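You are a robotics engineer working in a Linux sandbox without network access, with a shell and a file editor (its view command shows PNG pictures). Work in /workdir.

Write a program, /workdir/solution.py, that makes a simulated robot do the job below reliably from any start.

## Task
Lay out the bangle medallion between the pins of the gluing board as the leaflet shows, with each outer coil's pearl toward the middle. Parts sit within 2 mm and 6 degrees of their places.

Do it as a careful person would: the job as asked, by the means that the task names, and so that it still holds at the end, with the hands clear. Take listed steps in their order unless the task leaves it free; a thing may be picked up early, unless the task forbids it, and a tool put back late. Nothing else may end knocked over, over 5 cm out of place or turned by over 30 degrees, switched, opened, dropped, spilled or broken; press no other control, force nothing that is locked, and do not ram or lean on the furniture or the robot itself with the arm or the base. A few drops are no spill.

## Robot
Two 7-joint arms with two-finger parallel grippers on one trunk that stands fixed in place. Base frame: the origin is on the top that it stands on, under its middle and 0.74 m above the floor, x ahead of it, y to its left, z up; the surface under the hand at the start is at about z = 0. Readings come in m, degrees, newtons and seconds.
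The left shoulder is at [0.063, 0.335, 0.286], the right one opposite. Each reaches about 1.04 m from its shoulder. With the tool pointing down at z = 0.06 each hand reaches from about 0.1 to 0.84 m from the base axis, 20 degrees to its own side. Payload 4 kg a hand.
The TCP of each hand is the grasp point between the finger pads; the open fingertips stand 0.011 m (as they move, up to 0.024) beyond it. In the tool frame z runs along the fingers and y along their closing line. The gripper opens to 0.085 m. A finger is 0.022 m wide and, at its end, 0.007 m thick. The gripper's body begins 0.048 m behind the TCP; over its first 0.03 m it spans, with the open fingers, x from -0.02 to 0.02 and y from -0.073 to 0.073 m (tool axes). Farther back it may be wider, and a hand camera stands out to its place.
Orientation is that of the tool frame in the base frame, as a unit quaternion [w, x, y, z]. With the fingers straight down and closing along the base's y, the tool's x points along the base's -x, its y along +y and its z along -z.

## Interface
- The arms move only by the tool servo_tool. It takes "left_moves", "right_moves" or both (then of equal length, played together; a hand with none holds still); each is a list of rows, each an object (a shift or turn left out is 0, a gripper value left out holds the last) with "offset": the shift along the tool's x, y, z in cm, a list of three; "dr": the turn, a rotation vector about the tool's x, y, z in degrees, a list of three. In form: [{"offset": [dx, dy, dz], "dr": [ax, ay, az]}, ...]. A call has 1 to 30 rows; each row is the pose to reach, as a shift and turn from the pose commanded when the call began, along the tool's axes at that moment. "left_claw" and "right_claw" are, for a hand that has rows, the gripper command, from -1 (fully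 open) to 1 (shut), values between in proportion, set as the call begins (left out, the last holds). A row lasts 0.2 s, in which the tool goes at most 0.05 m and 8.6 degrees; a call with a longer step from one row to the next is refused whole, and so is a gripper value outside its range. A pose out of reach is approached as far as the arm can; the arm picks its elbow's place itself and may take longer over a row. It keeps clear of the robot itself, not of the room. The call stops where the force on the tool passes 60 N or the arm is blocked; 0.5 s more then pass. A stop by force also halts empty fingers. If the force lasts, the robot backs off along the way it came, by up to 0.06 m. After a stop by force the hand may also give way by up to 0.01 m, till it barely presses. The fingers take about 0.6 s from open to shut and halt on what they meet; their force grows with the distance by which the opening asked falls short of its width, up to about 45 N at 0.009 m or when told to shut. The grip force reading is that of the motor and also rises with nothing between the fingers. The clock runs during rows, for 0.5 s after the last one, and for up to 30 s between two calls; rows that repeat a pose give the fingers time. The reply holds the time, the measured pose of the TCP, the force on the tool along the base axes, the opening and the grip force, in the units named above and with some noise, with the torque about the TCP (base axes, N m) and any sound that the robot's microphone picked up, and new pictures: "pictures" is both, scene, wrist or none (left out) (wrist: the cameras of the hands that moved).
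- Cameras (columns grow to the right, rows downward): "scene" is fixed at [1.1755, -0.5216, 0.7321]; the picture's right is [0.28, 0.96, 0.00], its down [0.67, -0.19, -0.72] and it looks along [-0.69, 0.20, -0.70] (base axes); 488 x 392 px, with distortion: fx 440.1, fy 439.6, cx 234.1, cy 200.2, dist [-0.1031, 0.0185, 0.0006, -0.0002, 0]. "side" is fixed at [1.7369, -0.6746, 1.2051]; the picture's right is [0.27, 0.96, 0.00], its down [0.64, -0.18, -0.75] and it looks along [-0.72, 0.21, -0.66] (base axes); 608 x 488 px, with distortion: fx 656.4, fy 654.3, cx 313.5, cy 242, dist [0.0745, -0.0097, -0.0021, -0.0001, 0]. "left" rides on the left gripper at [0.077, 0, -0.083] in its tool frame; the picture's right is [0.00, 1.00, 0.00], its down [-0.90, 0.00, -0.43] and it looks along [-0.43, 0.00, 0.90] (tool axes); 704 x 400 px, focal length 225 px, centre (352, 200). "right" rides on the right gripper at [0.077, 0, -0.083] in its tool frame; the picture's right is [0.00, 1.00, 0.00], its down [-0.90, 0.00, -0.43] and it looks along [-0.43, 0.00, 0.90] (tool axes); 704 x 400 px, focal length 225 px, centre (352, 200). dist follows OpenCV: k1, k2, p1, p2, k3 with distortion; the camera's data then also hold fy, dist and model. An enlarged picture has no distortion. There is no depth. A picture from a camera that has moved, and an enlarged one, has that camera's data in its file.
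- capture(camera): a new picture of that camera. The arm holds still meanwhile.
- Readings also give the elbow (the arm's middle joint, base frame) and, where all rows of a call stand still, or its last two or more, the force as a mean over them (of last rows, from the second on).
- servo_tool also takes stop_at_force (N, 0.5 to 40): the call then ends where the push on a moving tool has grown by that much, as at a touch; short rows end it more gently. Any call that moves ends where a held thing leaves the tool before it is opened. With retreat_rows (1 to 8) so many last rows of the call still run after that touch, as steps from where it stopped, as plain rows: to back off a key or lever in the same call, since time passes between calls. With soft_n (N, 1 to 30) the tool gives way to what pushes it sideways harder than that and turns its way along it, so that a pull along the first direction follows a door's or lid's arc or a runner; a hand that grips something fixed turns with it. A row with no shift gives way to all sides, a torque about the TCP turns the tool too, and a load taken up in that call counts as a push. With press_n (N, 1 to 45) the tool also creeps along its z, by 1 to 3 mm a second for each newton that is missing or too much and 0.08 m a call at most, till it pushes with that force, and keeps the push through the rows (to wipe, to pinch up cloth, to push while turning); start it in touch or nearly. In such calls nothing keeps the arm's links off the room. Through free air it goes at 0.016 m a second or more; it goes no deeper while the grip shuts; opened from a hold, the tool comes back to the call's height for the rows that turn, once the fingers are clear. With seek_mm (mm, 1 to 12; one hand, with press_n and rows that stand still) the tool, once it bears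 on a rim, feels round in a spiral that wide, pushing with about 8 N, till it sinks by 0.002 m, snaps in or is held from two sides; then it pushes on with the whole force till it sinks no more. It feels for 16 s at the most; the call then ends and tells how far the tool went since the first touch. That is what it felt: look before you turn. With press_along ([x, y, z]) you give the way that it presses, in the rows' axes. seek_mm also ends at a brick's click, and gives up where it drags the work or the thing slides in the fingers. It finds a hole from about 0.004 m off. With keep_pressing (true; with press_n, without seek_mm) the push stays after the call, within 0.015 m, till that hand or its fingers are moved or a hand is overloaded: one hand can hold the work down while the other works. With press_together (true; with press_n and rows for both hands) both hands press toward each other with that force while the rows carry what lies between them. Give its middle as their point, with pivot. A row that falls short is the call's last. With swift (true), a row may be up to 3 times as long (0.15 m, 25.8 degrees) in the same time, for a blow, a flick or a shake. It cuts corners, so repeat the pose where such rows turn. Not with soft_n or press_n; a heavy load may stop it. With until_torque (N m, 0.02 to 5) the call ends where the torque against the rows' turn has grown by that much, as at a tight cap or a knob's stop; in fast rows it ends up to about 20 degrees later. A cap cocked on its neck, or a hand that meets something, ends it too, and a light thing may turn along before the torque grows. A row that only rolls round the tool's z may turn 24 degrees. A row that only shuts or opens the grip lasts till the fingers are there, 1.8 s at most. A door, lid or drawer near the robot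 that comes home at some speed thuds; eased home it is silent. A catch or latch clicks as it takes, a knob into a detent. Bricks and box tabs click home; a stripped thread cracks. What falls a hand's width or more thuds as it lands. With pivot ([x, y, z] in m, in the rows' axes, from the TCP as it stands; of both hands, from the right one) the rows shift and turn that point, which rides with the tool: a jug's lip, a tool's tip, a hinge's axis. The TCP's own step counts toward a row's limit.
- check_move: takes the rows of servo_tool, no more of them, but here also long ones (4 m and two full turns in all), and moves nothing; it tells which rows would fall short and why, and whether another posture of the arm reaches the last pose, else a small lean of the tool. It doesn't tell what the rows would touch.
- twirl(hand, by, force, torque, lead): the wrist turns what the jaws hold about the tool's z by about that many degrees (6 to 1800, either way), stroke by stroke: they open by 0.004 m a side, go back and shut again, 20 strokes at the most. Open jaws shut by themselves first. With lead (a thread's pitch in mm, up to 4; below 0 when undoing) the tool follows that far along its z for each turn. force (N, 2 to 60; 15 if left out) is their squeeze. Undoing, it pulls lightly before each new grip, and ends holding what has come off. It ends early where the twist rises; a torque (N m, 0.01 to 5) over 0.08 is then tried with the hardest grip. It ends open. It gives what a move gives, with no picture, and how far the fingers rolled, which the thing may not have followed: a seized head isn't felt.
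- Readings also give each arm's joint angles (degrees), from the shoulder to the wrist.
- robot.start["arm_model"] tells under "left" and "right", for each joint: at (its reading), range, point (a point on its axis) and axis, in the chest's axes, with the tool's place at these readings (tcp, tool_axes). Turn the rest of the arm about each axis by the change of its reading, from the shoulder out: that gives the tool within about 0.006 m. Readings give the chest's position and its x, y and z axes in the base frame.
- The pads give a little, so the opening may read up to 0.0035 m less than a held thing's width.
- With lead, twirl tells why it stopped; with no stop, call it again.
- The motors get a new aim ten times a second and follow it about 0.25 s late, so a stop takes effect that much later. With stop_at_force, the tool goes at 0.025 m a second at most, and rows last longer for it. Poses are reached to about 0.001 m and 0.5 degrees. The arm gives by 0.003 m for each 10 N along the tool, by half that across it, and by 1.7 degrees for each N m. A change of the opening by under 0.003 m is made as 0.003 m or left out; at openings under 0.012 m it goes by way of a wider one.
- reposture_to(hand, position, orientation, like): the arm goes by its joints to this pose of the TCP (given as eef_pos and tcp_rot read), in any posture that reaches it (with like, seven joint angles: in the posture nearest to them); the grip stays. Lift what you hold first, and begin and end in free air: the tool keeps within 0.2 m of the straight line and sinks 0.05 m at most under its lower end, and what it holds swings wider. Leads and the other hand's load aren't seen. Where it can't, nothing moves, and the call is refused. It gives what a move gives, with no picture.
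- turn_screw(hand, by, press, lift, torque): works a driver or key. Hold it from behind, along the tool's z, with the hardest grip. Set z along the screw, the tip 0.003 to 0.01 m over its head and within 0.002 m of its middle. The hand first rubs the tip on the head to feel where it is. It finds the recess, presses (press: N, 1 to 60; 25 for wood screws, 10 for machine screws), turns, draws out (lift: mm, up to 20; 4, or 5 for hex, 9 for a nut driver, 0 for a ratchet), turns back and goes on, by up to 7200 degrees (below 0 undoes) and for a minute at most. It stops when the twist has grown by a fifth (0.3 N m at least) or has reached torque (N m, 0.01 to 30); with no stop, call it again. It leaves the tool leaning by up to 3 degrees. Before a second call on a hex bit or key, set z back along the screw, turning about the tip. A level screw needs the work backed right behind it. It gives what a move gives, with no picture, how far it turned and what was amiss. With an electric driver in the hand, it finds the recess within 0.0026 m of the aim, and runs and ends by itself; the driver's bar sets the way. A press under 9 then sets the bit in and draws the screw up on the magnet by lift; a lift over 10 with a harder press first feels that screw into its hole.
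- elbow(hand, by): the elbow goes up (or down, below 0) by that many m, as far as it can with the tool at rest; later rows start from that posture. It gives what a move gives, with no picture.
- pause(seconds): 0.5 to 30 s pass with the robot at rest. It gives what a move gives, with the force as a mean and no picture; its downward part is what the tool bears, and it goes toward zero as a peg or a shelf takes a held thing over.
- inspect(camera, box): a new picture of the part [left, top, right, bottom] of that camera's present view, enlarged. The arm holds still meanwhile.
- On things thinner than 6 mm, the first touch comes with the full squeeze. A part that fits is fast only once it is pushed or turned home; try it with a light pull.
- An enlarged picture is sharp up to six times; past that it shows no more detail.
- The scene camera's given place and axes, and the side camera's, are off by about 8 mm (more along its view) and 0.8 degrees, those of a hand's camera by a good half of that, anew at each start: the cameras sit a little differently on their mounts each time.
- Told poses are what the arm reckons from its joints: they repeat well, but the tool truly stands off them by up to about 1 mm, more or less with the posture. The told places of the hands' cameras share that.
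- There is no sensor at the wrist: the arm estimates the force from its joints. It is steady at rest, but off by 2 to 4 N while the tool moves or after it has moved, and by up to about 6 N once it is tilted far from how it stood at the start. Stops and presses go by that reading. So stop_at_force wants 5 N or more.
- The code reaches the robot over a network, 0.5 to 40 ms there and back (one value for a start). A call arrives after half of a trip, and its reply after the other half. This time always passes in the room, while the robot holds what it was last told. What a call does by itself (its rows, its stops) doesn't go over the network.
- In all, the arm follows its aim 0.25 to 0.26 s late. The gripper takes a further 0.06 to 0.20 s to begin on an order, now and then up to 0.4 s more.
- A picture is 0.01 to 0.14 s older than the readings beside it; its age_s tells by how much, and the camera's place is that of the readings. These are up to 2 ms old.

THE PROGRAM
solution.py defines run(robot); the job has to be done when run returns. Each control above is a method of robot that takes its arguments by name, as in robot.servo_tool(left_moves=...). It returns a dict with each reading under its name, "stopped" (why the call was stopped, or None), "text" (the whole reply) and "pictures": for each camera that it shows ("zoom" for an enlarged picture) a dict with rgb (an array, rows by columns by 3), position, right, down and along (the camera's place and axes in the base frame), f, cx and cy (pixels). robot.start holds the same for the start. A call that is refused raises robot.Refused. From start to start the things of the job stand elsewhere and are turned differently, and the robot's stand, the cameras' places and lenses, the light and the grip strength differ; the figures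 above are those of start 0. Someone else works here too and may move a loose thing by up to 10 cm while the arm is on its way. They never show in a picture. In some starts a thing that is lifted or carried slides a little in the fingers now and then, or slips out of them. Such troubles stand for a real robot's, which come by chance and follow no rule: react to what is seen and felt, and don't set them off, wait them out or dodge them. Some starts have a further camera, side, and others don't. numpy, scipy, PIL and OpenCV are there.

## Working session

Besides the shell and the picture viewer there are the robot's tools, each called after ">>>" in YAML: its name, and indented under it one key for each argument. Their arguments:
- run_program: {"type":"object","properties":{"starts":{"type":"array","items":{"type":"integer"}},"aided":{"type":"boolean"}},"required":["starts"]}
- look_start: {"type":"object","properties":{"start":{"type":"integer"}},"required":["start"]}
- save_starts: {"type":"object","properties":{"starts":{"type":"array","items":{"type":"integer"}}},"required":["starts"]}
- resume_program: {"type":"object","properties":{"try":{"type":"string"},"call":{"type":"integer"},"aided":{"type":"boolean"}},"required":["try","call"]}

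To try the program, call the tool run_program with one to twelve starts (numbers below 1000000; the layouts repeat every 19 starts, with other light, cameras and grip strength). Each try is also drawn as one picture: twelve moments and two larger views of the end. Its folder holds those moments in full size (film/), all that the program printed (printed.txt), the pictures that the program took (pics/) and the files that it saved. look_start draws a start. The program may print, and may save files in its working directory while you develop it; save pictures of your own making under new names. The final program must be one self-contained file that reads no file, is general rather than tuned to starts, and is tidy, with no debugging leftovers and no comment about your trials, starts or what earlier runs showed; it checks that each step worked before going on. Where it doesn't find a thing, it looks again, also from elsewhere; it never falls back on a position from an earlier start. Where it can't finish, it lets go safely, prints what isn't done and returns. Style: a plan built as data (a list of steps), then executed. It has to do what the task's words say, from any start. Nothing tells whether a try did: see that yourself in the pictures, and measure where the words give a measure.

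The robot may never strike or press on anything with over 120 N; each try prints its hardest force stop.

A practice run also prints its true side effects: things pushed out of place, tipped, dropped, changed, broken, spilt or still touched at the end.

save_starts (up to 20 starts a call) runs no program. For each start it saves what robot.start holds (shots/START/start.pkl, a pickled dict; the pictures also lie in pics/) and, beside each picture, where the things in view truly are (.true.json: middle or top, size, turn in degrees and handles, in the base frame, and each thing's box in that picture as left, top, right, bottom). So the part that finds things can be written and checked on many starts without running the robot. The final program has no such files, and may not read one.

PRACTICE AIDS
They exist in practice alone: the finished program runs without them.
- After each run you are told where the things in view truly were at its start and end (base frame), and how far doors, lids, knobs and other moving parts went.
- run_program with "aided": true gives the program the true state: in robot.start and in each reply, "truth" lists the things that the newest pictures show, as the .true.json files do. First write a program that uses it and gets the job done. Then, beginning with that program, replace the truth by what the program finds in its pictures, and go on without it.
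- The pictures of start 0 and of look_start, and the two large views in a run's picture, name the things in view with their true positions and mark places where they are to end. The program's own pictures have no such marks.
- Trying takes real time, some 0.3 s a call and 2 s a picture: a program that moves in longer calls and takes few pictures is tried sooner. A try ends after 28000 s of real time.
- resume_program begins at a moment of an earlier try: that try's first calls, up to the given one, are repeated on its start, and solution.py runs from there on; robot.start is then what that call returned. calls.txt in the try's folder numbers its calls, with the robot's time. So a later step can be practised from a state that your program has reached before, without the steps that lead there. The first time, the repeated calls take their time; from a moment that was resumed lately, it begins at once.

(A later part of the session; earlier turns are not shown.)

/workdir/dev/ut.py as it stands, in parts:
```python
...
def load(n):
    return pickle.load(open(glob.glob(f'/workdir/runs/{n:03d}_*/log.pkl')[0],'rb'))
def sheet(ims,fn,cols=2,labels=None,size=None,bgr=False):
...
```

```bash
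cd /workdir/dev; python - <<'E'
import json,glob,numpy as np,pickle
for s in (0,5,13):
    T={}
    for f in sorted(glob.glob(f'../shots/{s}/pics/*.true.json')):
        for t in json.load(open(f))['things']:
            T[(t['name'],tuple(t['centre']))]=t
    for t in T.values(): print(s,t['name'],t['centre'],t['size'],t['yaw'])
st=pickle.load(open('../shots/0/start.pkl','rb'))
print(st.keys()); print(st['arm_model']); 
for k,p in st['pictures'].items(): print(k,{a:(b if a!='rgb' else b.shape) for a,b in p.items()})
E
```

```text
0 pink centre piece [0.549, -0.249, 0.006] [0.067, 0.067, 0.011] -138.0
0 pearl coil [0.688, -0.446, 0.005] [0.03, 0.029, 0.01] -61.0
0 pearl coil [0.734, -0.522, 0.005] [0.03, 0.029, 0.01] 164.0
0 pearl coil [0.627, -0.505, 0.005] [0.03, 0.029, 0.01] -112.0
0 pearl coil [0.675, -0.569, 0.005] [0.03, 0.029, 0.01] -42.0
0 pearl coil [0.57, -0.546, 0.005] [0.03, 0.029, 0.01] 76.0
0 pearl coil [0.6, -0.595, 0.005] [0.03, 0.029, 0.01] -76.0
0 pearl coil [0.532, -0.61, 0.005] [0.03, 0.029, 0.01] 139.0
0 pearl coil [0.667, -0.643, 0.005] [0.03, 0.029, 0.01] 58.0
0 thin bangle [0.416, -0.162, 0.018] [0.067, 0.067, 0.003] 138.0
0 thin bangle [0.35, -0.234, 0.018] [0.067, 0.067, 0.003] 138.0
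0 thin bangle [0.284, -0.306, 0.018] [0.067, 0.067, 0.003] 138.0
0 loose pearl [0.464, -0.319, 0.017] [0.009, 0.009, 0.009] 162.0
0 hanging ring [0.372, -0.367, 0.004] [0.048, 0.047, 0.007] 129.0
0 tight pompom [0.156, -0.417, 0.017] [0.04, 0.038, 0.034] -93.0
0 medallion leaflet [0.32, -0.633, 0.133] [0.42, 0.193, 0.265] 134.0
5 pink centre piece [0.302, 0.409, 0.006] [0.067, 0.067, 0.011] -66.0
5 pearl coil [0.508, 0.624, 0.005] [0.03, 0.029, 0.01] 48.0
5 pearl coil [0.589, 0.661, 0.005] [0.03, 0.029, 0.01] -70.0
5 pearl coil [0.536, 0.574, 0.005] [0.03, 0.029, 0.01] -34.0
5 pearl coil [0.621, 0.613, 0.005] [0.03, 0.029, 0.01] 44.0
5 pearl coil [0.605, 0.52, 0.005] [0.03, 0.029, 0.01] 162.0
5 pearl coil [0.744, 0.447, 0.005] [0.03, 0.029, 0.01] -34.0
5 pearl coil [0.663, 0.323, 0.005] [0.03, 0.029, 0.01] -156.0
5 pearl coil [0.709, 0.505, 0.005] [0.03, 0.029, 0.01] 130.0
5 thin bangle [0.287, 0.283, 0.018] [0.067, 0.067, 0.003] -132.0
5 thin bangle [0.359, 0.217, 0.018] [0.067, 0.067, 0.003] -132.0
5 thin bangle [0.431, 0.151, 0.018] [0.067, 0.067, 0.003] -132.0
5 loose pearl [0.432, 0.317, 0.017] [0.009, 0.009, 0.009] -129.0
5 hanging ring [0.439, 0.595, 0.004] [0.048, 0.047, 0.007] -53.0
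5 tight pompom [0.537, 0.211, 0.017] [0.04, 0.038, 0.034] -80.0
5 bangle rest [0.359, 0.217, 0.008] [0.05, 0.28, 0.016] -132.0
13 pink centre piece [0.437, -0.265, 0.006] [0.067, 0.067, 0.011] -53.0
13 pearl coil [0.701, -0.419, 0.005] [0.03, 0.029, 0.01] -41.0
13 pearl coil [0.756, -0.53, 0.005] [0.03, 0.029, 0.01] 163.0
13 pearl coil [0.67, -0.485, 0.005] [0.03, 0.029, 0.01] -152.0
13 pearl coil [0.625, -0.516, 0.005] [0.03, 0.029, 0.01] -37.0
13 pearl coil [0.562, -0.559, 0.005] [0.03, 0.029, 0.01] 61.0
13 pearl coil [0.67, -0.582, 0.005] [0.03, 0.029, 0.01] -88.0
13 pearl coil [0.614, -0.618, 0.005] [0.03, 0.029, 0.01] 123.0
13 pearl coil [0.525, -0.664, 0.005] [0.03, 0.029, 0.01] 21.0
13 thin bangle [0.375, -0.196, 0.018] [0.067, 0.067, 0.003] 133.0
13 thin bangle [0.303, -0.263, 0.018] [0.067, 0.067, 0.003] 133.0
13 thin bangle [0.232, -0.33, 0.018] [0.067, 0.067, 0.003] 133.0
13 loose pearl [0.387, -0.344, 0.017] [0.009, 0.009, 0.009] 141.0
13 hanging ring [0.611, -0.303, 0.004] [0.048, 0.047, 0.007] 98.0
13 tight pompom [0.268, -0.422, 0.017] [0.04, 0.038, 0.034] 110.0
13 gluing board [0.496, -0.451, 0.016] [0.16, 0.26, 0.031] 135.0
dict_keys(['stopped', 'text', 'time', 'left_eef_pos', 'left_tcp_rot', 'left_wrist_force', 'left_moment', 'left_opening', 'left_gripper_force', 'left_joint angles', 'left_elbow', 'right_eef_pos', 'right_tcp_rot', 'right_wrist_force', 'right_moment', 'right_opening', 'right_gripper_force', 'right_joint angles', 'right_elbow', 'chest position', 'chest axes', 'pictures', 'arm_model'])
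{'left': {'at': [31.66, 25.95, -23.97, 84.65, 10.72, 71.68, 123.2], 'range': [[-175.0, 175.0], [-126.0, 126.0], [-175.0, 175.0], [2.0, 145.0], [-175.0, 175.0], [-117.0, 117.0], [-175.0, 175.0]], 'point': [[0.06, 0.33, -0.1283], [0.0628, 0.3346, 0.0], [0.1445, 0.2917, 0.1892], [0.2179, 0.2396, 0.3795], [0.3209, 0.0702, 0.3151], [0.3757, -0.0142, 0.2818], [0.3754, -0.0144, 0.1144]], 'axis': [[0.0, 0.0, -1.0], [0.5249, 0.8512, 0.0], [0.3725, -0.2297, 0.8992], [0.7906, 0.586, -0.1778], [0.5187, -0.7951, -0.3144], [0.8373, 0.5467, -0.0012], [-0.0011, -0.0007, -1.0]], 'slides': [False, False, False, False, False, False, False], 'tcp': [0.3753, -0.0145, -0.0277], 'tool_axes': [[-1.0, 0.001, 0.0011], [0.001, 1.0, -0.0007], [-0.0011, -0.0007, -1.0]]}, 'right': {'at': [-19.29, 14.66, 22.71, 90.73, -5.76, 75.75, -137.19], 'range': [[-175.0, 175.0], [-126.0, 126.0], [-175.0, 175.0], [2.0, 145.0], [-175.0, 175.0], [-117.0, 117.0], [-175.0, 175.0]], 'point': [[0.06, -0.33, -0.1283], [0.0582, -0.3351, 0.0], [0.1064, -0.3587, 0.2036], [0.1608, -0.3715, 0.4065], [0.3133, -0.5039, 0.3546], [0.3889, -0.5735, 0.3286], [0.389, -0.5735, 0.1611]], 'axis': [[0.0, 0.0, 1.0], [0.3304, 0.9439, 0.0], [-0.2389, 0.0836, -0.9674], [0.6573, 0.7472, -0.0977], [-0.7117, 0.6582, 0.2457], [0.6789, 0.7342, -0.0005], [0.0, 0.0006, 1.0]], 'slides': [False, False, False, False, False, False, False], 'tcp': [0.389, -0.5736, 0.0191], 'tool_axes': [[-1.0, -0.0009, 0.0], [-0.0009, 1.0, -0.0006], [0.0, -0.0006, -1.0]]}}
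scene {'position': array([ 1.1755, -0.5216,  0.7321]), 'right': array([0.2778, 0.9606, 0.    ]), 'down': array([ 0.6714, -0.1941, -0.7153]), 'along': array([-0.6871,  0.1987, -0.6989]), 'f': 440.1, 'cx': 234.1, 'cy': 200.2, 'fy': 439.6, 'dist': array([-0.1031,  0.0185,  0.0006, -0.0002,  0.    ]), 'model': 'radial', 'age_s': 0.109, 'rgb': (392, 488, 3)}
right {'position': array([ 0.3113, -0.5734,  0.3874]), 'right': array([-5.e-04,  1.e+00, -5.e-04]), 'down': array([9.026e-01, 7.000e-04, 4.306e-01]), 'along': array([ 4.306e-01, -2.000e-04, -9.026e-01]), 'f': 224.6, 'cx': 352.0, 'cy': 200.0, 'age_s': 0.042, 'rgb': (400, 704, 3)}
left {'position': array([ 0.2985, -0.0139,  0.3412]), 'right': array([ 1.3e-03,  1.0e+00, -1.0e-04]), 'down': array([ 0.903 , -0.0011,  0.4295]), 'along': array([ 4.295e-01, -6.000e-04, -9.030e-01]), 'f': 224.6, 'cx': 352.0, 'cy': 200.0, 'age_s': 0.049, 'rgb': (400, 704, 3)}
side {'position': array([ 1.7369, -0.6746,  1.2051]), 'right': array([0.2741, 0.9617, 0.    ]), 'down': array([ 0.6379, -0.1818, -0.7484]), 'along': array([-0.7197,  0.2052, -0.6633]), 'f': 656.4, 'cx': 313.5, 'cy': 242.0, 'fy': 654.3, 'dist': array([ 0.0745, -0.0097, -0.0021, -0.0001,  0.    ]), 'model': 'radial', 'age_s': 0.103, 'rgb': (488, 608, 3)}
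```

```bash
cd /workdir/dev; python - <<'E'
from ut import *
L=load(7); print([l['tag'] for l in L])
M=load(9); print([l['tag'] for l in M])
d={l['tag']:l['pictures'] for l in L+M}
tags=['c154_top','c154_obl','A_hand','A_rel','pink_hand','bangle_hand','pearl_hand','pom_hand']
sheet([d[t]['zoom']['rgb'] for t in tags],'a.png',2,tags)
E
```

```text
['c154_top', 'c154_obl', 'cm130_top', 'cm130_obl', 'c78_top', 'c78_obl', 'cm53_top', 'cm53_obl', 'pink_top', 'pink_obl', 'pearl_top', 'pearl_obl', 'ring_top', 'ring_obl', 'bangle_top', 'bangle_obl', 'pom_top', 'pom_obl']
['pink_hand', 'pink_rel', 'A_hand', 'A_rel', 'D_hand', 'D_rel', 'B_hand', 'B_rel', 'C_hand', 'C_rel', 'bangle_hand', 'bangle_rel', 'pearl_hand', 'pearl_rel', 'ring_hand', 'ring_rel', 'pom_hand', 'pom_rel', 'end', 'end2']
```

View /workdir/dev/a.png

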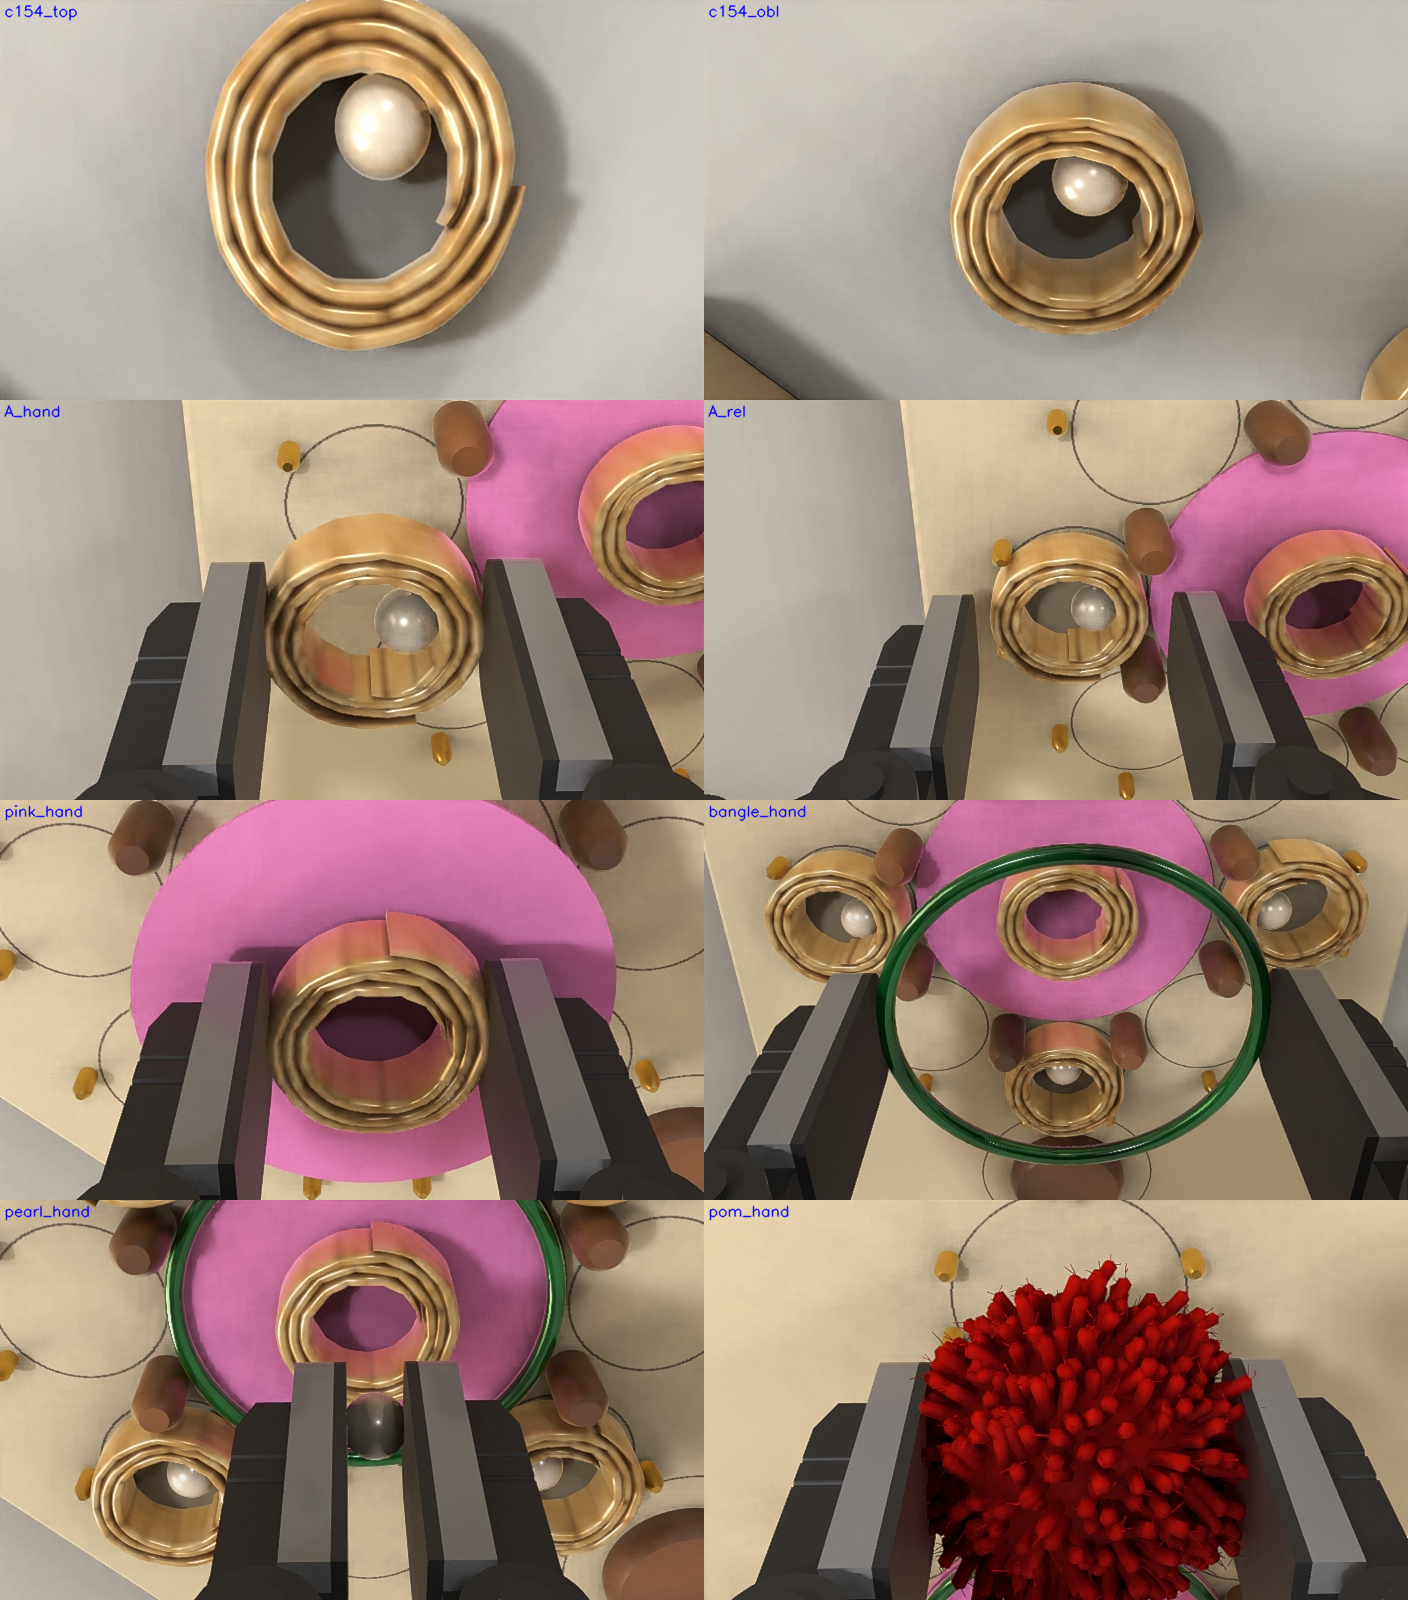

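```bash
mkdir -p /workdir/src; cd /workdir/dev; python - <<'E'
from ut import *
ims=[pickle.load(open(f'../shots/{s}/start.pkl','rb'))['pictures']['scene']['rgb'] for s in (0,3,5,6,9,10,12,14,18)]
sheet(ims,'a.png',3,[0,3,5,6,9,10,12,14,18],size=(488,392))
E
```

```text
(no output)
```

View /workdir/dev/a.png

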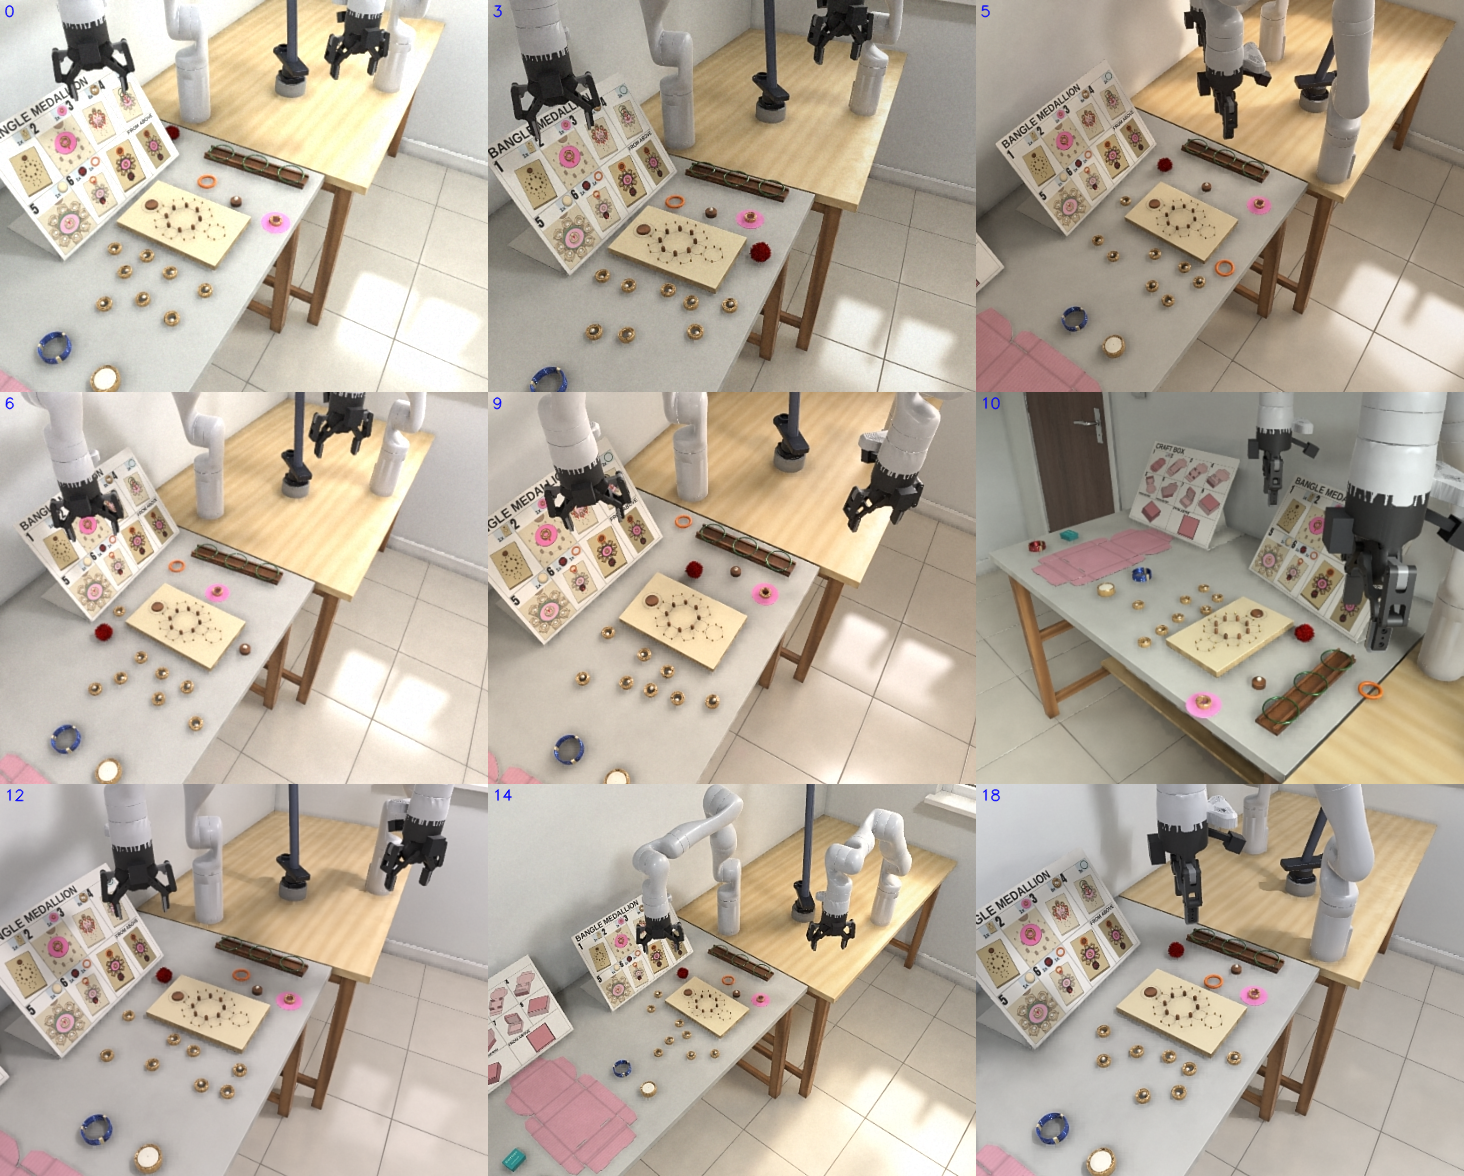

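```bash
cd /workdir/src; cat > 00_head.py <<'E'
"""Lay out the bangle medallion between the pins of the gluing board.

Lengths are in mm and angles in degrees. Poses are 4 x 4 matrices in the base frame.
One arm does the job, guided by the camera on its hand: it finds the board, calibrates
the camera on it, surveys the table and then works through PLAN, part by part.
"""
from dataclasses import dataclass

import cv2
import numpy as np
from scipy import ndimage
from scipy.spatial.transform import Rotation


class Setback(Exception):
    """An attempt went wrong in a way that another attempt may put right."""


E
cat > 10_geometry.py <<'E'
# ---------------------------------------------------------------- geometry

X, Y, Z = np.eye(3)
inverse = np.linalg.inv


def pose(position=(0, 0, 0), turn=(0, 0, 0)):
    """Poses from positions and rotation vectors; leading axes broadcast."""
    position, turn = np.broadcast_arrays(np.asarray(position, float), np.asarray(turn, float))
    result = np.zeros(position.shape[:-1] + (4, 4))
    rotation = Rotation.from_rotvec(np.radians(turn).reshape(-1, 3)).as_matrix()
    result[..., :3, :3] = rotation.reshape(position.shape + (3,))
    result[..., :3, 3] = position
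    result[..., 3, 3] = 1
    return result


def about(axis, angle):
    return pose(turn=np.multiply.outer(angle, axis))


def level(position, yaw=0.0):
    return pose(position, np.multiply.outer(yaw, Z))


def raised(frame, height):
    return pose(np.multiply.outer(height, Z)) @ frame


def origin(frame):
    return frame[..., :3, 3]


def turn_of(frame):
    return Rotation.from_matrix(frame[..., :3, :3]).as_rotvec(degrees=True)


def yaw_of(frame):
    return bearing(frame[..., :2, 0])


def lean_of(frame):
    return np.degrees(np.arccos(np.clip(np.abs(frame[..., 2, 2]), 0, 1)))


def apply(frame, points):
    return np.asarray(points, float) @ np.swapaxes(frame[..., :3, :3], -1, -2) + frame[..., None, :3, 3]


def bearing(vector):
    return np.degrees(np.arctan2(vector[..., 1], vector[..., 0]))


def toward(angle):
    angle = np.radians(angle)
    return np.stack([np.cos(angle), np.sin(angle), 0 * angle], -1)


def wrapped(angle):
    return (angle + 180) % 360 - 180


def length(vector):
    return np.linalg.norm(vector, axis=-1)


def unit(vector):
    return vector / length(vector)[..., None]


def apart(first, second):
    """Level distance between two poses."""
    return length(origin(first)[..., :2] - origin(second)[..., :2])


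def lattice(*axes):
    return np.stack(np.meshgrid(*axes, indexing="ij"), -1).reshape(-1, len(axes)).astype(float)


E
cat > 20_view.py <<'E'
# ---------------------------------------------------------------- pictures

# A tone is a weighted sum of the logarithms of red, green and blue.
BRIGHT = (1 / 3, 1 / 3, 1 / 3)
WARM = (1, 0, -1)
PINK = (1, -2, 1)
GREEN = (-1, 1, 0)
RED = (1, -1, 0)


class View:
    """A picture with its camera. mount is the camera's true pose in its told one."""

    def __init__(self, picture, mount=np.eye(4)):
        self.rgb = np.ascontiguousarray(picture["rgb"], np.uint8)
        axes = np.array([picture["right"], picture["down"], picture["along"]], float).T
        self.told = pose(1000 * np.array(picture["position"]), Rotation.from_matrix(axes).as_rotvec(degrees=True))
        self.mount = mount
        self.focal = np.array([picture["f"], picture.get("fy", picture["f"])])
        self.middle = np.array([picture["cx"], picture["cy"]])
        self.distortion = picture.get("dist", (0, 0))[:2]
        self.logs = cv2.GaussianBlur(np.log(self.rgb + np.float32(10)), (0, 0), 0.7)

    @property
    def camera(self):
        return self.told @ self.mount

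    def pixels(self, points):
        seen = apply(inverse(self.camera), points)
        flat = seen[..., :2] / np.maximum(seen[..., 2:], 1e-3)
        square = np.minimum((flat ** 2).sum(-1, keepdims=True), 1.5)
        flat = flat * (1 + self.distortion[0] * square + self.distortion[1] * square ** 2)
        return np.clip(flat * self.focal + self.middle, -1e4, 1e4)

    def grain(self, point):
        """What one pixel measures at that point."""
        return max((point - origin(self.camera)) @ self.camera[:3, 2], 20.0) / self.focal[0]

    def colours(self, points, blur=0.0):
        """Log colours at an array of points of shape (rows, columns, 3); NaN outside the picture."""
        logs = cv2.GaussianBlur(self.logs, (0, 0), blur) if blur > 0.7 else self.logs
        where = self.pixels(points).astype(np.float32)
        return cv2.remap(logs, where, None, cv2.INTER_LINEAR, borderValue=(np.nan,) * 3)


class Chart:
    """A view redrawn as a square map of the xy plane of a frame."""

    def __init__(self, view, frame, half, step):
        self.frame, self.step, self.count = frame, step, int(half / step)
        ticks = np.arange(-self.count, self.count + 1) * step
        self.points = apply(frame, lattice(ticks, ticks, [0])).reshape(len(ticks), len(ticks), 3)
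        logs = view.colours(self.points, 0.4 * step / view.grain(origin(frame)))
        self.seen = np.isfinite(logs).all(-1)
        fill = np.median(logs[self.seen], 0) if self.seen.any() else 0
        self.logs = np.where(self.seen[..., None], logs, fill).astype(np.float32)

    def tone(self, weights):
        return self.logs @ np.float32(weights)

    def band(self, image, inner, outer):
        """The mean of the image over a ring about each cell."""
        reach = int(outer / self.step) + 1
        radius = np.hypot(*np.ogrid[-reach:reach + 1, -reach:reach + 1]) * self.step
        kernel = np.clip(np.minimum(radius - inner, outer - radius) / self.step + 0.5, 0, 1)
        return cv2.filter2D(np.float32(image), -1, np.float32(kernel / kernel.sum()))

    def peaks(self, score, spacing, least):
        """The cells of the local maxima of a score, best first."""
        top = ndimage.maximum_filter(score, 2 * int(spacing / self.step) + 1)
        cells = np.argwhere((score == top) & (score > least) & self.seen)
        return cells[np.argsort(-score[tuple(cells.T)])]

    def read(self, image, cells):
        cells = np.clip(np.rint(cells).astype(int), 0, 2 * self.count)
        return image[cells[..., 0], cells[..., 1]]

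    def frame_at(self, cell, yaw=0.0):
        return self.frame @ level(np.append((np.asarray(cell) - self.count) * self.step, 0), yaw)


E
cat > ../dev/t1.py <<'E'
import sys,time,pickle,json,glob
for f in ('00_head','10_geometry','20_view'): exec(open(f'/workdir/src/{f}.py').read())
BOARD_TOP=18; BOARD_HALF=np.array([130,80]); POST=np.array([88.93,0,0])
THICK=38.5*toward(22.5+45*np.arange(8))
def spot_board(view,around,half):
    """The board's rough pose and how well the picture matches it (1 is a perfect match)."""
    chart=Chart(view,level([*around[:2],BOARD_TOP]),half,2.0)
    spots=lattice(np.arange(-146,147,4),np.arange(-94,95,4),[0])
    inside=(np.abs(spots[:,:2])<BOARD_HALF).all(1)
    brown=(length(spots-POST)<16)|(length(spots[:,None]-THICK).min(1)<4.5)
    warm,bright=chart.tone(WARM),chart.tone(BRIGHT)
    post=chart.band(bright,21,30)-chart.band(bright,-9,13)-(chart.band(warm,21,30)-chart.band(warm,-9,13))
    best=(-1,None)
    yaws=np.arange(0,360,2.)
    off=apply(about(Z,yaws),spots-POST)[...,:2]/chart.step
    def match(image,pattern):
        image=image-image.mean(-1,keepdims=True); pattern=pattern-pattern.mean()
        return image@unit(pattern)/(length(image)+1e-3)
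    for cell in chart.peaks(post,15,0.2)[:25]:
        score=(match(chart.read(warm,cell+off),inside+1.5*brown)+match(chart.read(bright,cell+off[:,inside]),-1.0*brown[inside]))/2
        if score.max()>best[0]: best=(score.max(),chart.frame_at(cell,yaws[score.argmax()])@pose(-POST))
    return best
if __name__=='__main__':
  for s in range(19):
    st=pickle.load(open(f'/workdir/shots/{s}/start.pkl','rb')); out=[]
    for k in ('scene','side','right','left'):
        t=time.time(); sc,b=spot_board(View(st['pictures'][k]),np.array([400,0]),900)
        out.append('%s %.2f %s'%(k[:2],sc,'(%4d %4d %4d)'%(*origin(b)[:2],yaw_of(b)) if b is not None else None))
    print(s,' | '.join(out),'%.1f'%(time.time()-t))
E
cd ../dev; python t1.py
```

```text
0 sc 0.63 ( 497 -444 -134) | si 0.60 ( 461 -457 -131) | ri 0.65 ( 497 -456 -136) | le 0.52 ( 495 -444 -136) 0.8
1 sc 0.63 ( 483 -447 -131) | si 0.58 ( 499 -451 -131) | ri 0.72 ( 491 -450 -134) | le 0.43 ( 496 -460 -138) 0.7
2 sc 0.71 ( 489 -454 -134) | si 0.64 ( 493 -452 -134) | ri 0.68 ( 495 -448 -136) | le 0.57 ( 493 -448 -134) 0.7
3 sc 0.62 ( 495 -439 -131) | si 0.53 ( 493 -478 -136) | ri 0.50 ( 489 -452 -134) | le 0.58 ( 493 -452 -136) 0.8
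4 sc 0.73 ( 469 -446 -134) | si 0.75 ( 499 -458 -134) | ri 0.81 ( 491 -448 -136) | le 0.61 ( 497 -448 -136) 0.8
5 sc 0.68 ( 508  421  -44) | si 0.56 ( 526  426  -48) | ri 0.48 ( 530  429  -44) | le 0.80 ( 520  423  -44) 0.8
6 sc 0.72 ( 529 -492 -134) | si 0.57 ( 521 -483 -131) | ri 0.47 ( 602 -696  176) | le 0.66 ( 536 -502 -138) 0.7
7 sc 0.72 ( 483 -457 -131) | si 0.69 ( 505 -460 -134) | ri 0.53 ( 491 -444 -134) | le 0.35 ( 445   20  -91) 0.8
8 sc 0.67 ( 465  449  -41) | si 0.69 ( 479  451  -41) | ri 0.59 ( 482  455  -44) | le 0.84 ( 484  455  -46) 0.8
9 sc 0.74 ( 491 -466 -134) | si 0.71 ( 491 -458 -134) | ri 0.68 ( 491 -460 -136) | le 0.56 ( 495 -449 -131) 0.8
10 sc 0.58 ( 493 -419 -131) | si 0.50 ( 489 -453 -130) | ri 0.65 ( 487 -456 -134) | le 0.59 ( 503 -456 -136) 0.8
11 sc 0.69 ( 483 -459 -131) | si 0.64 ( 503 -456 -134) | ri 0.63 ( 491 -458 -136) | le 0.45 ( 497 -457 -131) 0.8
12 sc 0.61 ( 493 -448 -136) | si 0.71 ( 497 -450 -136) | ri 0.72 ( 493 -454 -136) | le 0.47 ( 511 -436 -134) 0.8
13 sc 0.63 ( 469 -459 -131) | si 0.63 ( 475 -455 -131) | ri 0.83 ( 491 -454 -136) | le 0.54 ( 497 -464 -136) 0.8
14 sc 0.66 ( 499 -446 -134) | si 0.66 ( 487 -447 -131) | ri 0.66 ( 489 -448 -134) | le 0.56 ( 499 -440 -134) 0.7
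15 sc 0.69 ( 525 -448 -134) | si 0.72 ( 493 -457 -131) | ri 0.47 ( 164 -518   50) | le 0.63 ( 497 -436 -136) 0.8
16 sc 0.56 ( 499 -450 -134) | si 0.62 ( 493 -456 -134) | ri 0.86 ( 505 -452 -136) | le 0.54 ( 494 -472 -138) 0.8
17 sc 0.76 ( 499 -450 -134) | si 0.66 ( 515 -444 -134) | ri 0.83 ( 491 -456 -136) | le 0.49 ( 488 -454 -138) 0.8
18 sc 0.63 ( 492  445  -44) | si 0.56 ( 474  449  -44) | ri 0.50 ( 484  459  -46) | le 0.88 ( 484  459  -46) 0.8
```

```bash
cd /workdir/src; python - <<'E'
s=open('20_view.py').read()
s=s.replace('''    """A picture with its camera. mount is the camera's true pose in its told one."""

    def __init__(self, picture, mount=np.eye(4)):''','''    """A picture with its camera: mount is its true pose in its told one, cast its colour cast."""

    def __init__(self, picture, mount=np.eye(4), cast=0.0):''')
s=s.replace("np.log(self.rgb + np.float32(10)), (0, 0), 0.7)","np.log(self.rgb + np.float32(10)), (0, 0), 0.7) - np.float32(cast)")
open('20_view.py','w').write(s)
E
cat > 30_fit.py <<'E'
# ---------------------------------------------------------------- fitting outlines to pictures

@dataclass
class Curve:
    """A dark line (side 0), or a border whose tone is higher inside (1) or outside (-1)."""
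    points: np.ndarray
    tangents: np.ndarray
    tone: tuple = BRIGHT
    contrast: float = 0.08
    side: int = 0
    swell: float = 0.0          # the border of a tube or ball lies this far out from the points
    ground: tuple = (-9, 9)     # the warmth allowed on both sides of it


@dataclass
class Fit:
    frame: np.ndarray
    share: float                # of the curves' points in view, those that the pictures bear out
    count: int


def circle(radius, count, centre=(0, 0, 0), **traits):
    angles = np.arange(count) * 360 / count
    return Curve(centre + radius * toward(angles), toward(angles + 90), **traits)


def trace(view, curve, frame, reach):
    """Seek a curve within reach of where the frame puts it.

    Gives a row for each point found: the point, the normal of the plane of sight in which it
    was found and that plane's distance from the base origin; also how many points were in view.
    """
    eye = origin(view.camera)
    points, tangents = apply(frame, curve.points), curve.tangents @ frame[:3, :3].T
    outward = unit(np.cross(tangents, eye - points))
    step = max(view.grain(origin(frame)) / 2, 0.05)
    flank = max(int(round((0.3 if curve.side else 0.55) / step)), 3 if curve.side else 5)
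    span = int(reach / step) + 2
    offsets = np.arange(-span - flank, span + flank + 1) * step + curve.swell
    colours = view.colours(points[:, None] + offsets[:, None] * outward[:, None])
    tone, warmth = colours @ np.float32(curve.tone), colours @ np.float32(WARM)
    inner, middle, outer = tone[:, :-2 * flank], tone[:, flank:-flank], tone[:, 2 * flank:]
    if curve.side:
        strength = shape = curve.side * (inner - outer)
    else:
        strength, shape = np.minimum(inner, outer) - middle, (inner + outer) / 2 - middle
    allowed = (warmth > curve.ground[0]) & (warmth < curve.ground[1])
    strength = np.where(allowed[:, :-2 * flank] & allowed[:, 2 * flank:], strength, 0)
    nearness = 1 - 0.4 * np.abs(np.arange(-span, span + 1)) / span
    best = np.clip(np.argmax(np.nan_to_num(strength) * nearness, 1), 1, 2 * span - 1)
    rows = np.arange(len(points))
    before, at, after = (shape[rows, best + k] for k in (-1, 0, 1))
    nudge = np.clip(0.5 * (before - after) / np.minimum(before - 2 * at + after, -1e-6), -2, 2)
    found = (strength[rows, best] > curve.contrast) & np.isfinite(nudge)
    spots = points + (offsets[best + flank] + step * nudge)[:, None] * outward
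    normals = unit(np.cross(tangents, eye - spots))
    table = np.column_stack([curve.points, normals, normals @ eye - curve.swell])
    return table[found], int(np.isfinite(middle[:, span]).sum())


def fit(views, curves, guess, slack, reaches):
    """Refine a pose on the views. slack tells how far the guess may be off: level, up, lean, yaw."""
    stiffness = np.diag(np.array(slack, float)[[0, 0, 1, 2, 2, 3]] ** -2)
    frame = guess
    for reach in reaches:
        traces = [trace(view, curve, frame, reach) for view in views for curve in curves]
        local, normals, distances = np.split(np.vstack([table for table, _ in traces]), [3, 6], 1)
        for _ in range(6):
            points = apply(frame, local)
            misses = (normals * points).sum(1) - distances[:, 0]
            slopes = np.hstack([normals, np.radians(np.cross(points - origin(frame), normals))])
            weighted = slopes.T * 6 / (1 + (4 * misses / reach) ** 2)
            drift = np.append(origin(frame) - origin(guess), turn_of(frame @ inverse(guess)))
            change = -np.linalg.solve(weighted @ slopes + stiffness, weighted @ misses + stiffness @ drift)
            frame = pose(origin(frame) + change[:3], change[3:]) @ pose(-origin(frame)) @ frame
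    count = int((np.abs(misses) < 0.45 * reaches[-1]).sum())
    return Fit(frame, count / max(sum(seen for _, seen in traces), 1), count)


E
cat > 40_board.py <<'E'
# ---------------------------------------------------------------- the board

# The board's frame lies in the middle of its top, with x toward the post.
BOARD_HEIGHT = 18.0
BOARD_HALF = np.array([130.0, 80.0])
CREAM = np.array([0.13, 0.04, -0.17])
SLOT_ANGLES = np.arange(8) * 45.0
SLOTS = 49.1 * toward(SLOT_ANGLES)
POST = np.array([88.93, 0, 0])
NEST = np.array([-85.6, 0, 0])
THICK_PINS = 38.5 * toward(SLOT_ANGLES + 22.5)
THIN_PINS = np.vstack([63.95 * toward(SLOT_ANGLES + 9.75), 63.95 * toward(SLOT_ANGLES - 9.75),
                       NEST + 21.45 * toward(np.array([70, 110, 180, 250, 290.0]))])
# Rows of x, y, radius and height.
PINS = np.array([(*pin[:2], *size) for pins, size in (
    (THICK_PINS, (4.2, 10.5)), (THICK_PINS, (3.2, 13)), (THIN_PINS, (1.6, 5.5)), ([POST], (16, 5.5))) for pin in pins])
PRINT = dict(contrast=0.06, ground=(0.12, 0.58))
PRINTED_CIRCLES = [circle(33.4, 72, **PRINT), circle(23.9, 60, POST, **PRINT), circle(19.9, 50, NEST, **PRINT),
                   *(circle(14.9, 32, slot, **PRINT) for slot in SLOTS)]


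def board_curves(view, board):
    """The printed circles, and those edges of the top that stand out against the table in this view."""
    eye, curves = origin(inverse(board) @ view.camera), list(PRINTED_CIRCLES)
    for quarter in range(4):
        outward, along = toward(90.0 * quarter), toward(90.0 * quarter + 90)
        distance, half = np.roll(BOARD_HALF, quarter)
        if eye @ outward < distance - 5:
            points = distance * outward + np.outer(np.arange(8 - half, half - 7, 6), along)
            curves.append(Curve(points, np.tile(along, (len(points), 1)), WARM, 0.1, 1, ground=(-0.3, 0.58)))
    return curves


def likeness(samples, pattern):
    samples = samples - samples.mean(-1, keepdims=True)
    return samples @ unit(pattern - pattern.mean()) / (length(samples) + 1e-3)


def spot_board(view, around, half, step):
    """How well the best place for the board matches the view (1 at best), and that rough pose."""
    chart = Chart(view, level([*around[:2], BOARD_HEIGHT]), half, step)
    spots = lattice(np.arange(-146, 147, 4), np.arange(-94, 95, 4), [0])
    inside = (np.abs(spots[:, :2]) < BOARD_HALF).all(1)
    brown = (length(spots - POST) < 16) | (length(spots[:, None] - THICK_PINS).min(1) < 4.5)
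    warm, bright = chart.tone(WARM), chart.tone(BRIGHT)
    yaws = np.arange(0, 360, step)
    offsets = apply(about(Z, yaws), spots - POST)[..., :2] / step
    best = (0.0, chart.frame)
    for cell in chart.peaks(chart.band(warm - bright, -9, 13) - chart.band(warm - bright, 21, 30), 15, 0.2)[:20]:
        scores = (likeness(chart.read(warm, cell + offsets), inside + 1.5 * brown)
                  - likeness(chart.read(bright, cell + offsets[:, inside]), 1.0 * brown[inside])) / 2
        if scores.max() > best[0]:
            best = (scores.max(), chart.frame_at(cell, yaws[scores.argmax()]) @ pose(-POST))
    return best


def find_board(view, around, half):
    """The board's pose as this view alone tells it, or None."""
    score, rough = spot_board(view, around, half, 1.0)
    if score < 0.4:
        return None
    found = fit([view], board_curves(view, rough), rough, (10, 8, 1.5, 5), (6, 4, 2.5, 1.5, 1, 0.7))
    return found.frame if found.count > 100 and found.share > 0.25 else None


def solve_mount(sightings):
    """The camera's mount and the board's pose that best agree with pairs of (told camera, board in camera)."""
    marks = lattice([-60, 60], [-40, 40], [0])
    first = sightings[0][0] @ sightings[0][1]

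    def unpack(values):
        return pose(values[:3], values[3:6]), level(values[6:9], values[9])

    def misses(values):
        mount, board = unpack(values)
        seen = [apply(told @ mount @ board_seen, marks) - apply(board, marks) for told, board_seen in sightings]
        return np.concatenate([np.ravel(seen), values[:3] / 8, values[3:6], [values[8] - BOARD_HEIGHT]])

    answer = optimize.least_squares(misses, [0] * 6 + [*origin(first), yaw_of(first)], loss="soft_l1")
    return unpack(answer.x)


E
sed -i 's/from scipy import ndimage/from scipy import ndimage, optimize/' 00_head.py
cat > ../dev/env.py <<'E'
import sys,time,pickle,json,glob
for _f in sorted(glob.glob('/workdir/src/*.py')): exec(compile(open(_f).read(),_f,'exec'))
from ut import load,sheet
np.set_printoptions(precision=2,suppress=True,linewidth=170)
def six(T): return np.r_[origin(T),turn_of(T)]
def overlay(view,curves,frame,col=(0,255,255),im=None):
    im=view.rgb.copy() if im is None else im
    for c in curves:
        P=apply(frame,c.points); P=P+c.swell*unit(np.cross(c.tangents@frame[:3,:3].T,origin(view.camera)-P))
        for u in view.pixels(P): cv2.circle(im,tuple(int(x) for x in np.rint(u*8)),8,col,-1,cv2.LINE_AA,3)
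    return im
E
cat > ../dev/t2.py <<'E'
from env import *
L=[l for l in load(6) if not l['tag'].startswith(('fing','det'))]
S=[];ims=[]
for l in L:
    v=View(l['pictures']['zoom']); t=time.time()
    sc,r=spot_board(v,[497,-450],200,1.0)
    f=fit([v], board_curves(v, r), r, (10, 8, 1.5, 5), (6, 4, 2.5, 1.5, 1, 0.7))
    print(l['tag'],'%.2f'%sc,six(r)[[0,1,5]],six(f.frame),'%.2f'%f.share,f.count,'%.2f'%(time.time()-t),v.grain(origin(r)))
    S.append((v.told,inverse(v.camera)@f.frame)); ims.append(overlay(v,board_curves(v,f.frame),f.frame))
M,B=solve_mount(S); print(six(M),six(B))
for t,c in S: print(six(inverse(B)@t@M@c))
sheet(ims[:4],'a.png',2)
E
cd ../dev; python t2.py
```

```text
board50 0.37 [ 516.53 -485.98  -60.  ] [ 510.13 -487.12   28.25   -0.77   -2.96  -57.29] 0.05 20 0.84 0.4285932427019044
boardlow50 0.29 [ 516.91 -402.16  -99.  ] [ 514.45 -401.63   16.27   -0.01    0.86  -93.09] 0.03 9 0.29 0.34757508808861226
board135 0.68 [ 497.78 -451.03 -134.  ] [ 497.64 -452.39   24.26    0.48    0.11 -134.45] 0.79 410 0.40 0.440280032036104
boardlow135 0.51 [ 497.88 -453.12 -135.  ] [ 497.12 -452.63   24.38    0.75   -0.04 -134.43] 0.91 324 0.38 0.2971278038123314
board225 0.68 [ 500.88 -449.12 -135.  ] [ 499.48 -448.96   24.19   -0.36    0.7  -134.49] 0.84 352 0.69 0.43564621198050435
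boardlow225 0.21 [ 477.8  -397.29  -86.  ] [ 477.04 -400.13   20.04    0.45   -0.4   -87.78] 0.05 15 0.53 0.27866884599624747
board290 0.68 [ 497.78 -447.03 -134.  ] [ 497.14 -446.69   24.37   -0.75    0.27 -134.45] 0.81 411 0.42 0.43863805643268
boardlow290 0.56 [ 496.65 -448.96 -133.  ] [ 498.08 -446.89   24.68   -0.48    0.17 -134.46] 0.88 337 0.49 0.30032448001057843
tilt225_-25_0 0.45 [ 503.97 -448.22 -136.  ] [ 498.47 -452.1    24.53   -0.2     0.27 -134.28] 0.77 342 0.91 0.4629102244119382
tilt180_20_0 0.59 [ 494.78 -457.03 -134.  ] [ 501.36 -451.77   23.03    0.69    0.47 -134.65] 0.70 349 0.92 0.3992438903261739
tilt135_0_25 0.54 [ 492.51 -451.91 -132.  ] [ 498.54 -450.41   24.91    0.78    0.3  -134.44] 0.74 365 0.64 0.428966125899486
tilt135_0_-25 0.52 [ 493.65 -456.96 -133.  ] [ 496.48 -455.36   22.29    0.66   -0.34 -134.52] 0.68 328 0.81 0.4129099237438606
obl135 0.26 [ 528.91 -277.16  -99.  ] [ 529.92 -279.8    19.13   -0.03   -0.12  -98.47] 0.13 4 0.56 0.292881181053726
obl225 0.28 [ 503.03 -452.7   -79.  ] [ 500.68 -450.17   24.43    0.16    0.48  -89.42] 0.75 241 0.63 0.22577264364785643
[-1.94 -1.63  6.4  -0.31 -0.18  0.67] [ 497.09 -449.26   17.75   -0.     -0.   -134.7 ]
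[15.65 36.96  3.83  2.58 -1.58 76.69]
[-48.53 -19.19  -7.67  -0.77   0.64  40.93]
[ 0.32  0.18  0.02 -0.25  0.26 -0.43]
[ 0.78  0.34  0.14 -0.05  0.4  -0.42]
[ 0.56  0.04 -0.04 -0.48 -0.35 -0.47]
[-19.36 -50.23  -4.4    0.5   -0.11  46.24]
[ 0.48 -0.15  0.14 -0.09 -0.47 -0.44]
[-0.03  0.22  0.45  0.06 -0.31 -0.44]
[ 0.55  0.    0.56 -0.43 -0.37 -0.25]
[ 0.3   0.37  0.15 -0.1   0.18 -0.55]
[ 0.13  0.15  0.52  0.03  0.53 -0.49]
[ 0.02  1.17  0.14 -0.12  0.25 -0.32]
[-147.27  -96.08   -4.48   -0.25   -0.09   35.55]
[ 0.09  0.64  0.6  -0.35 -0.03 44.59]
```

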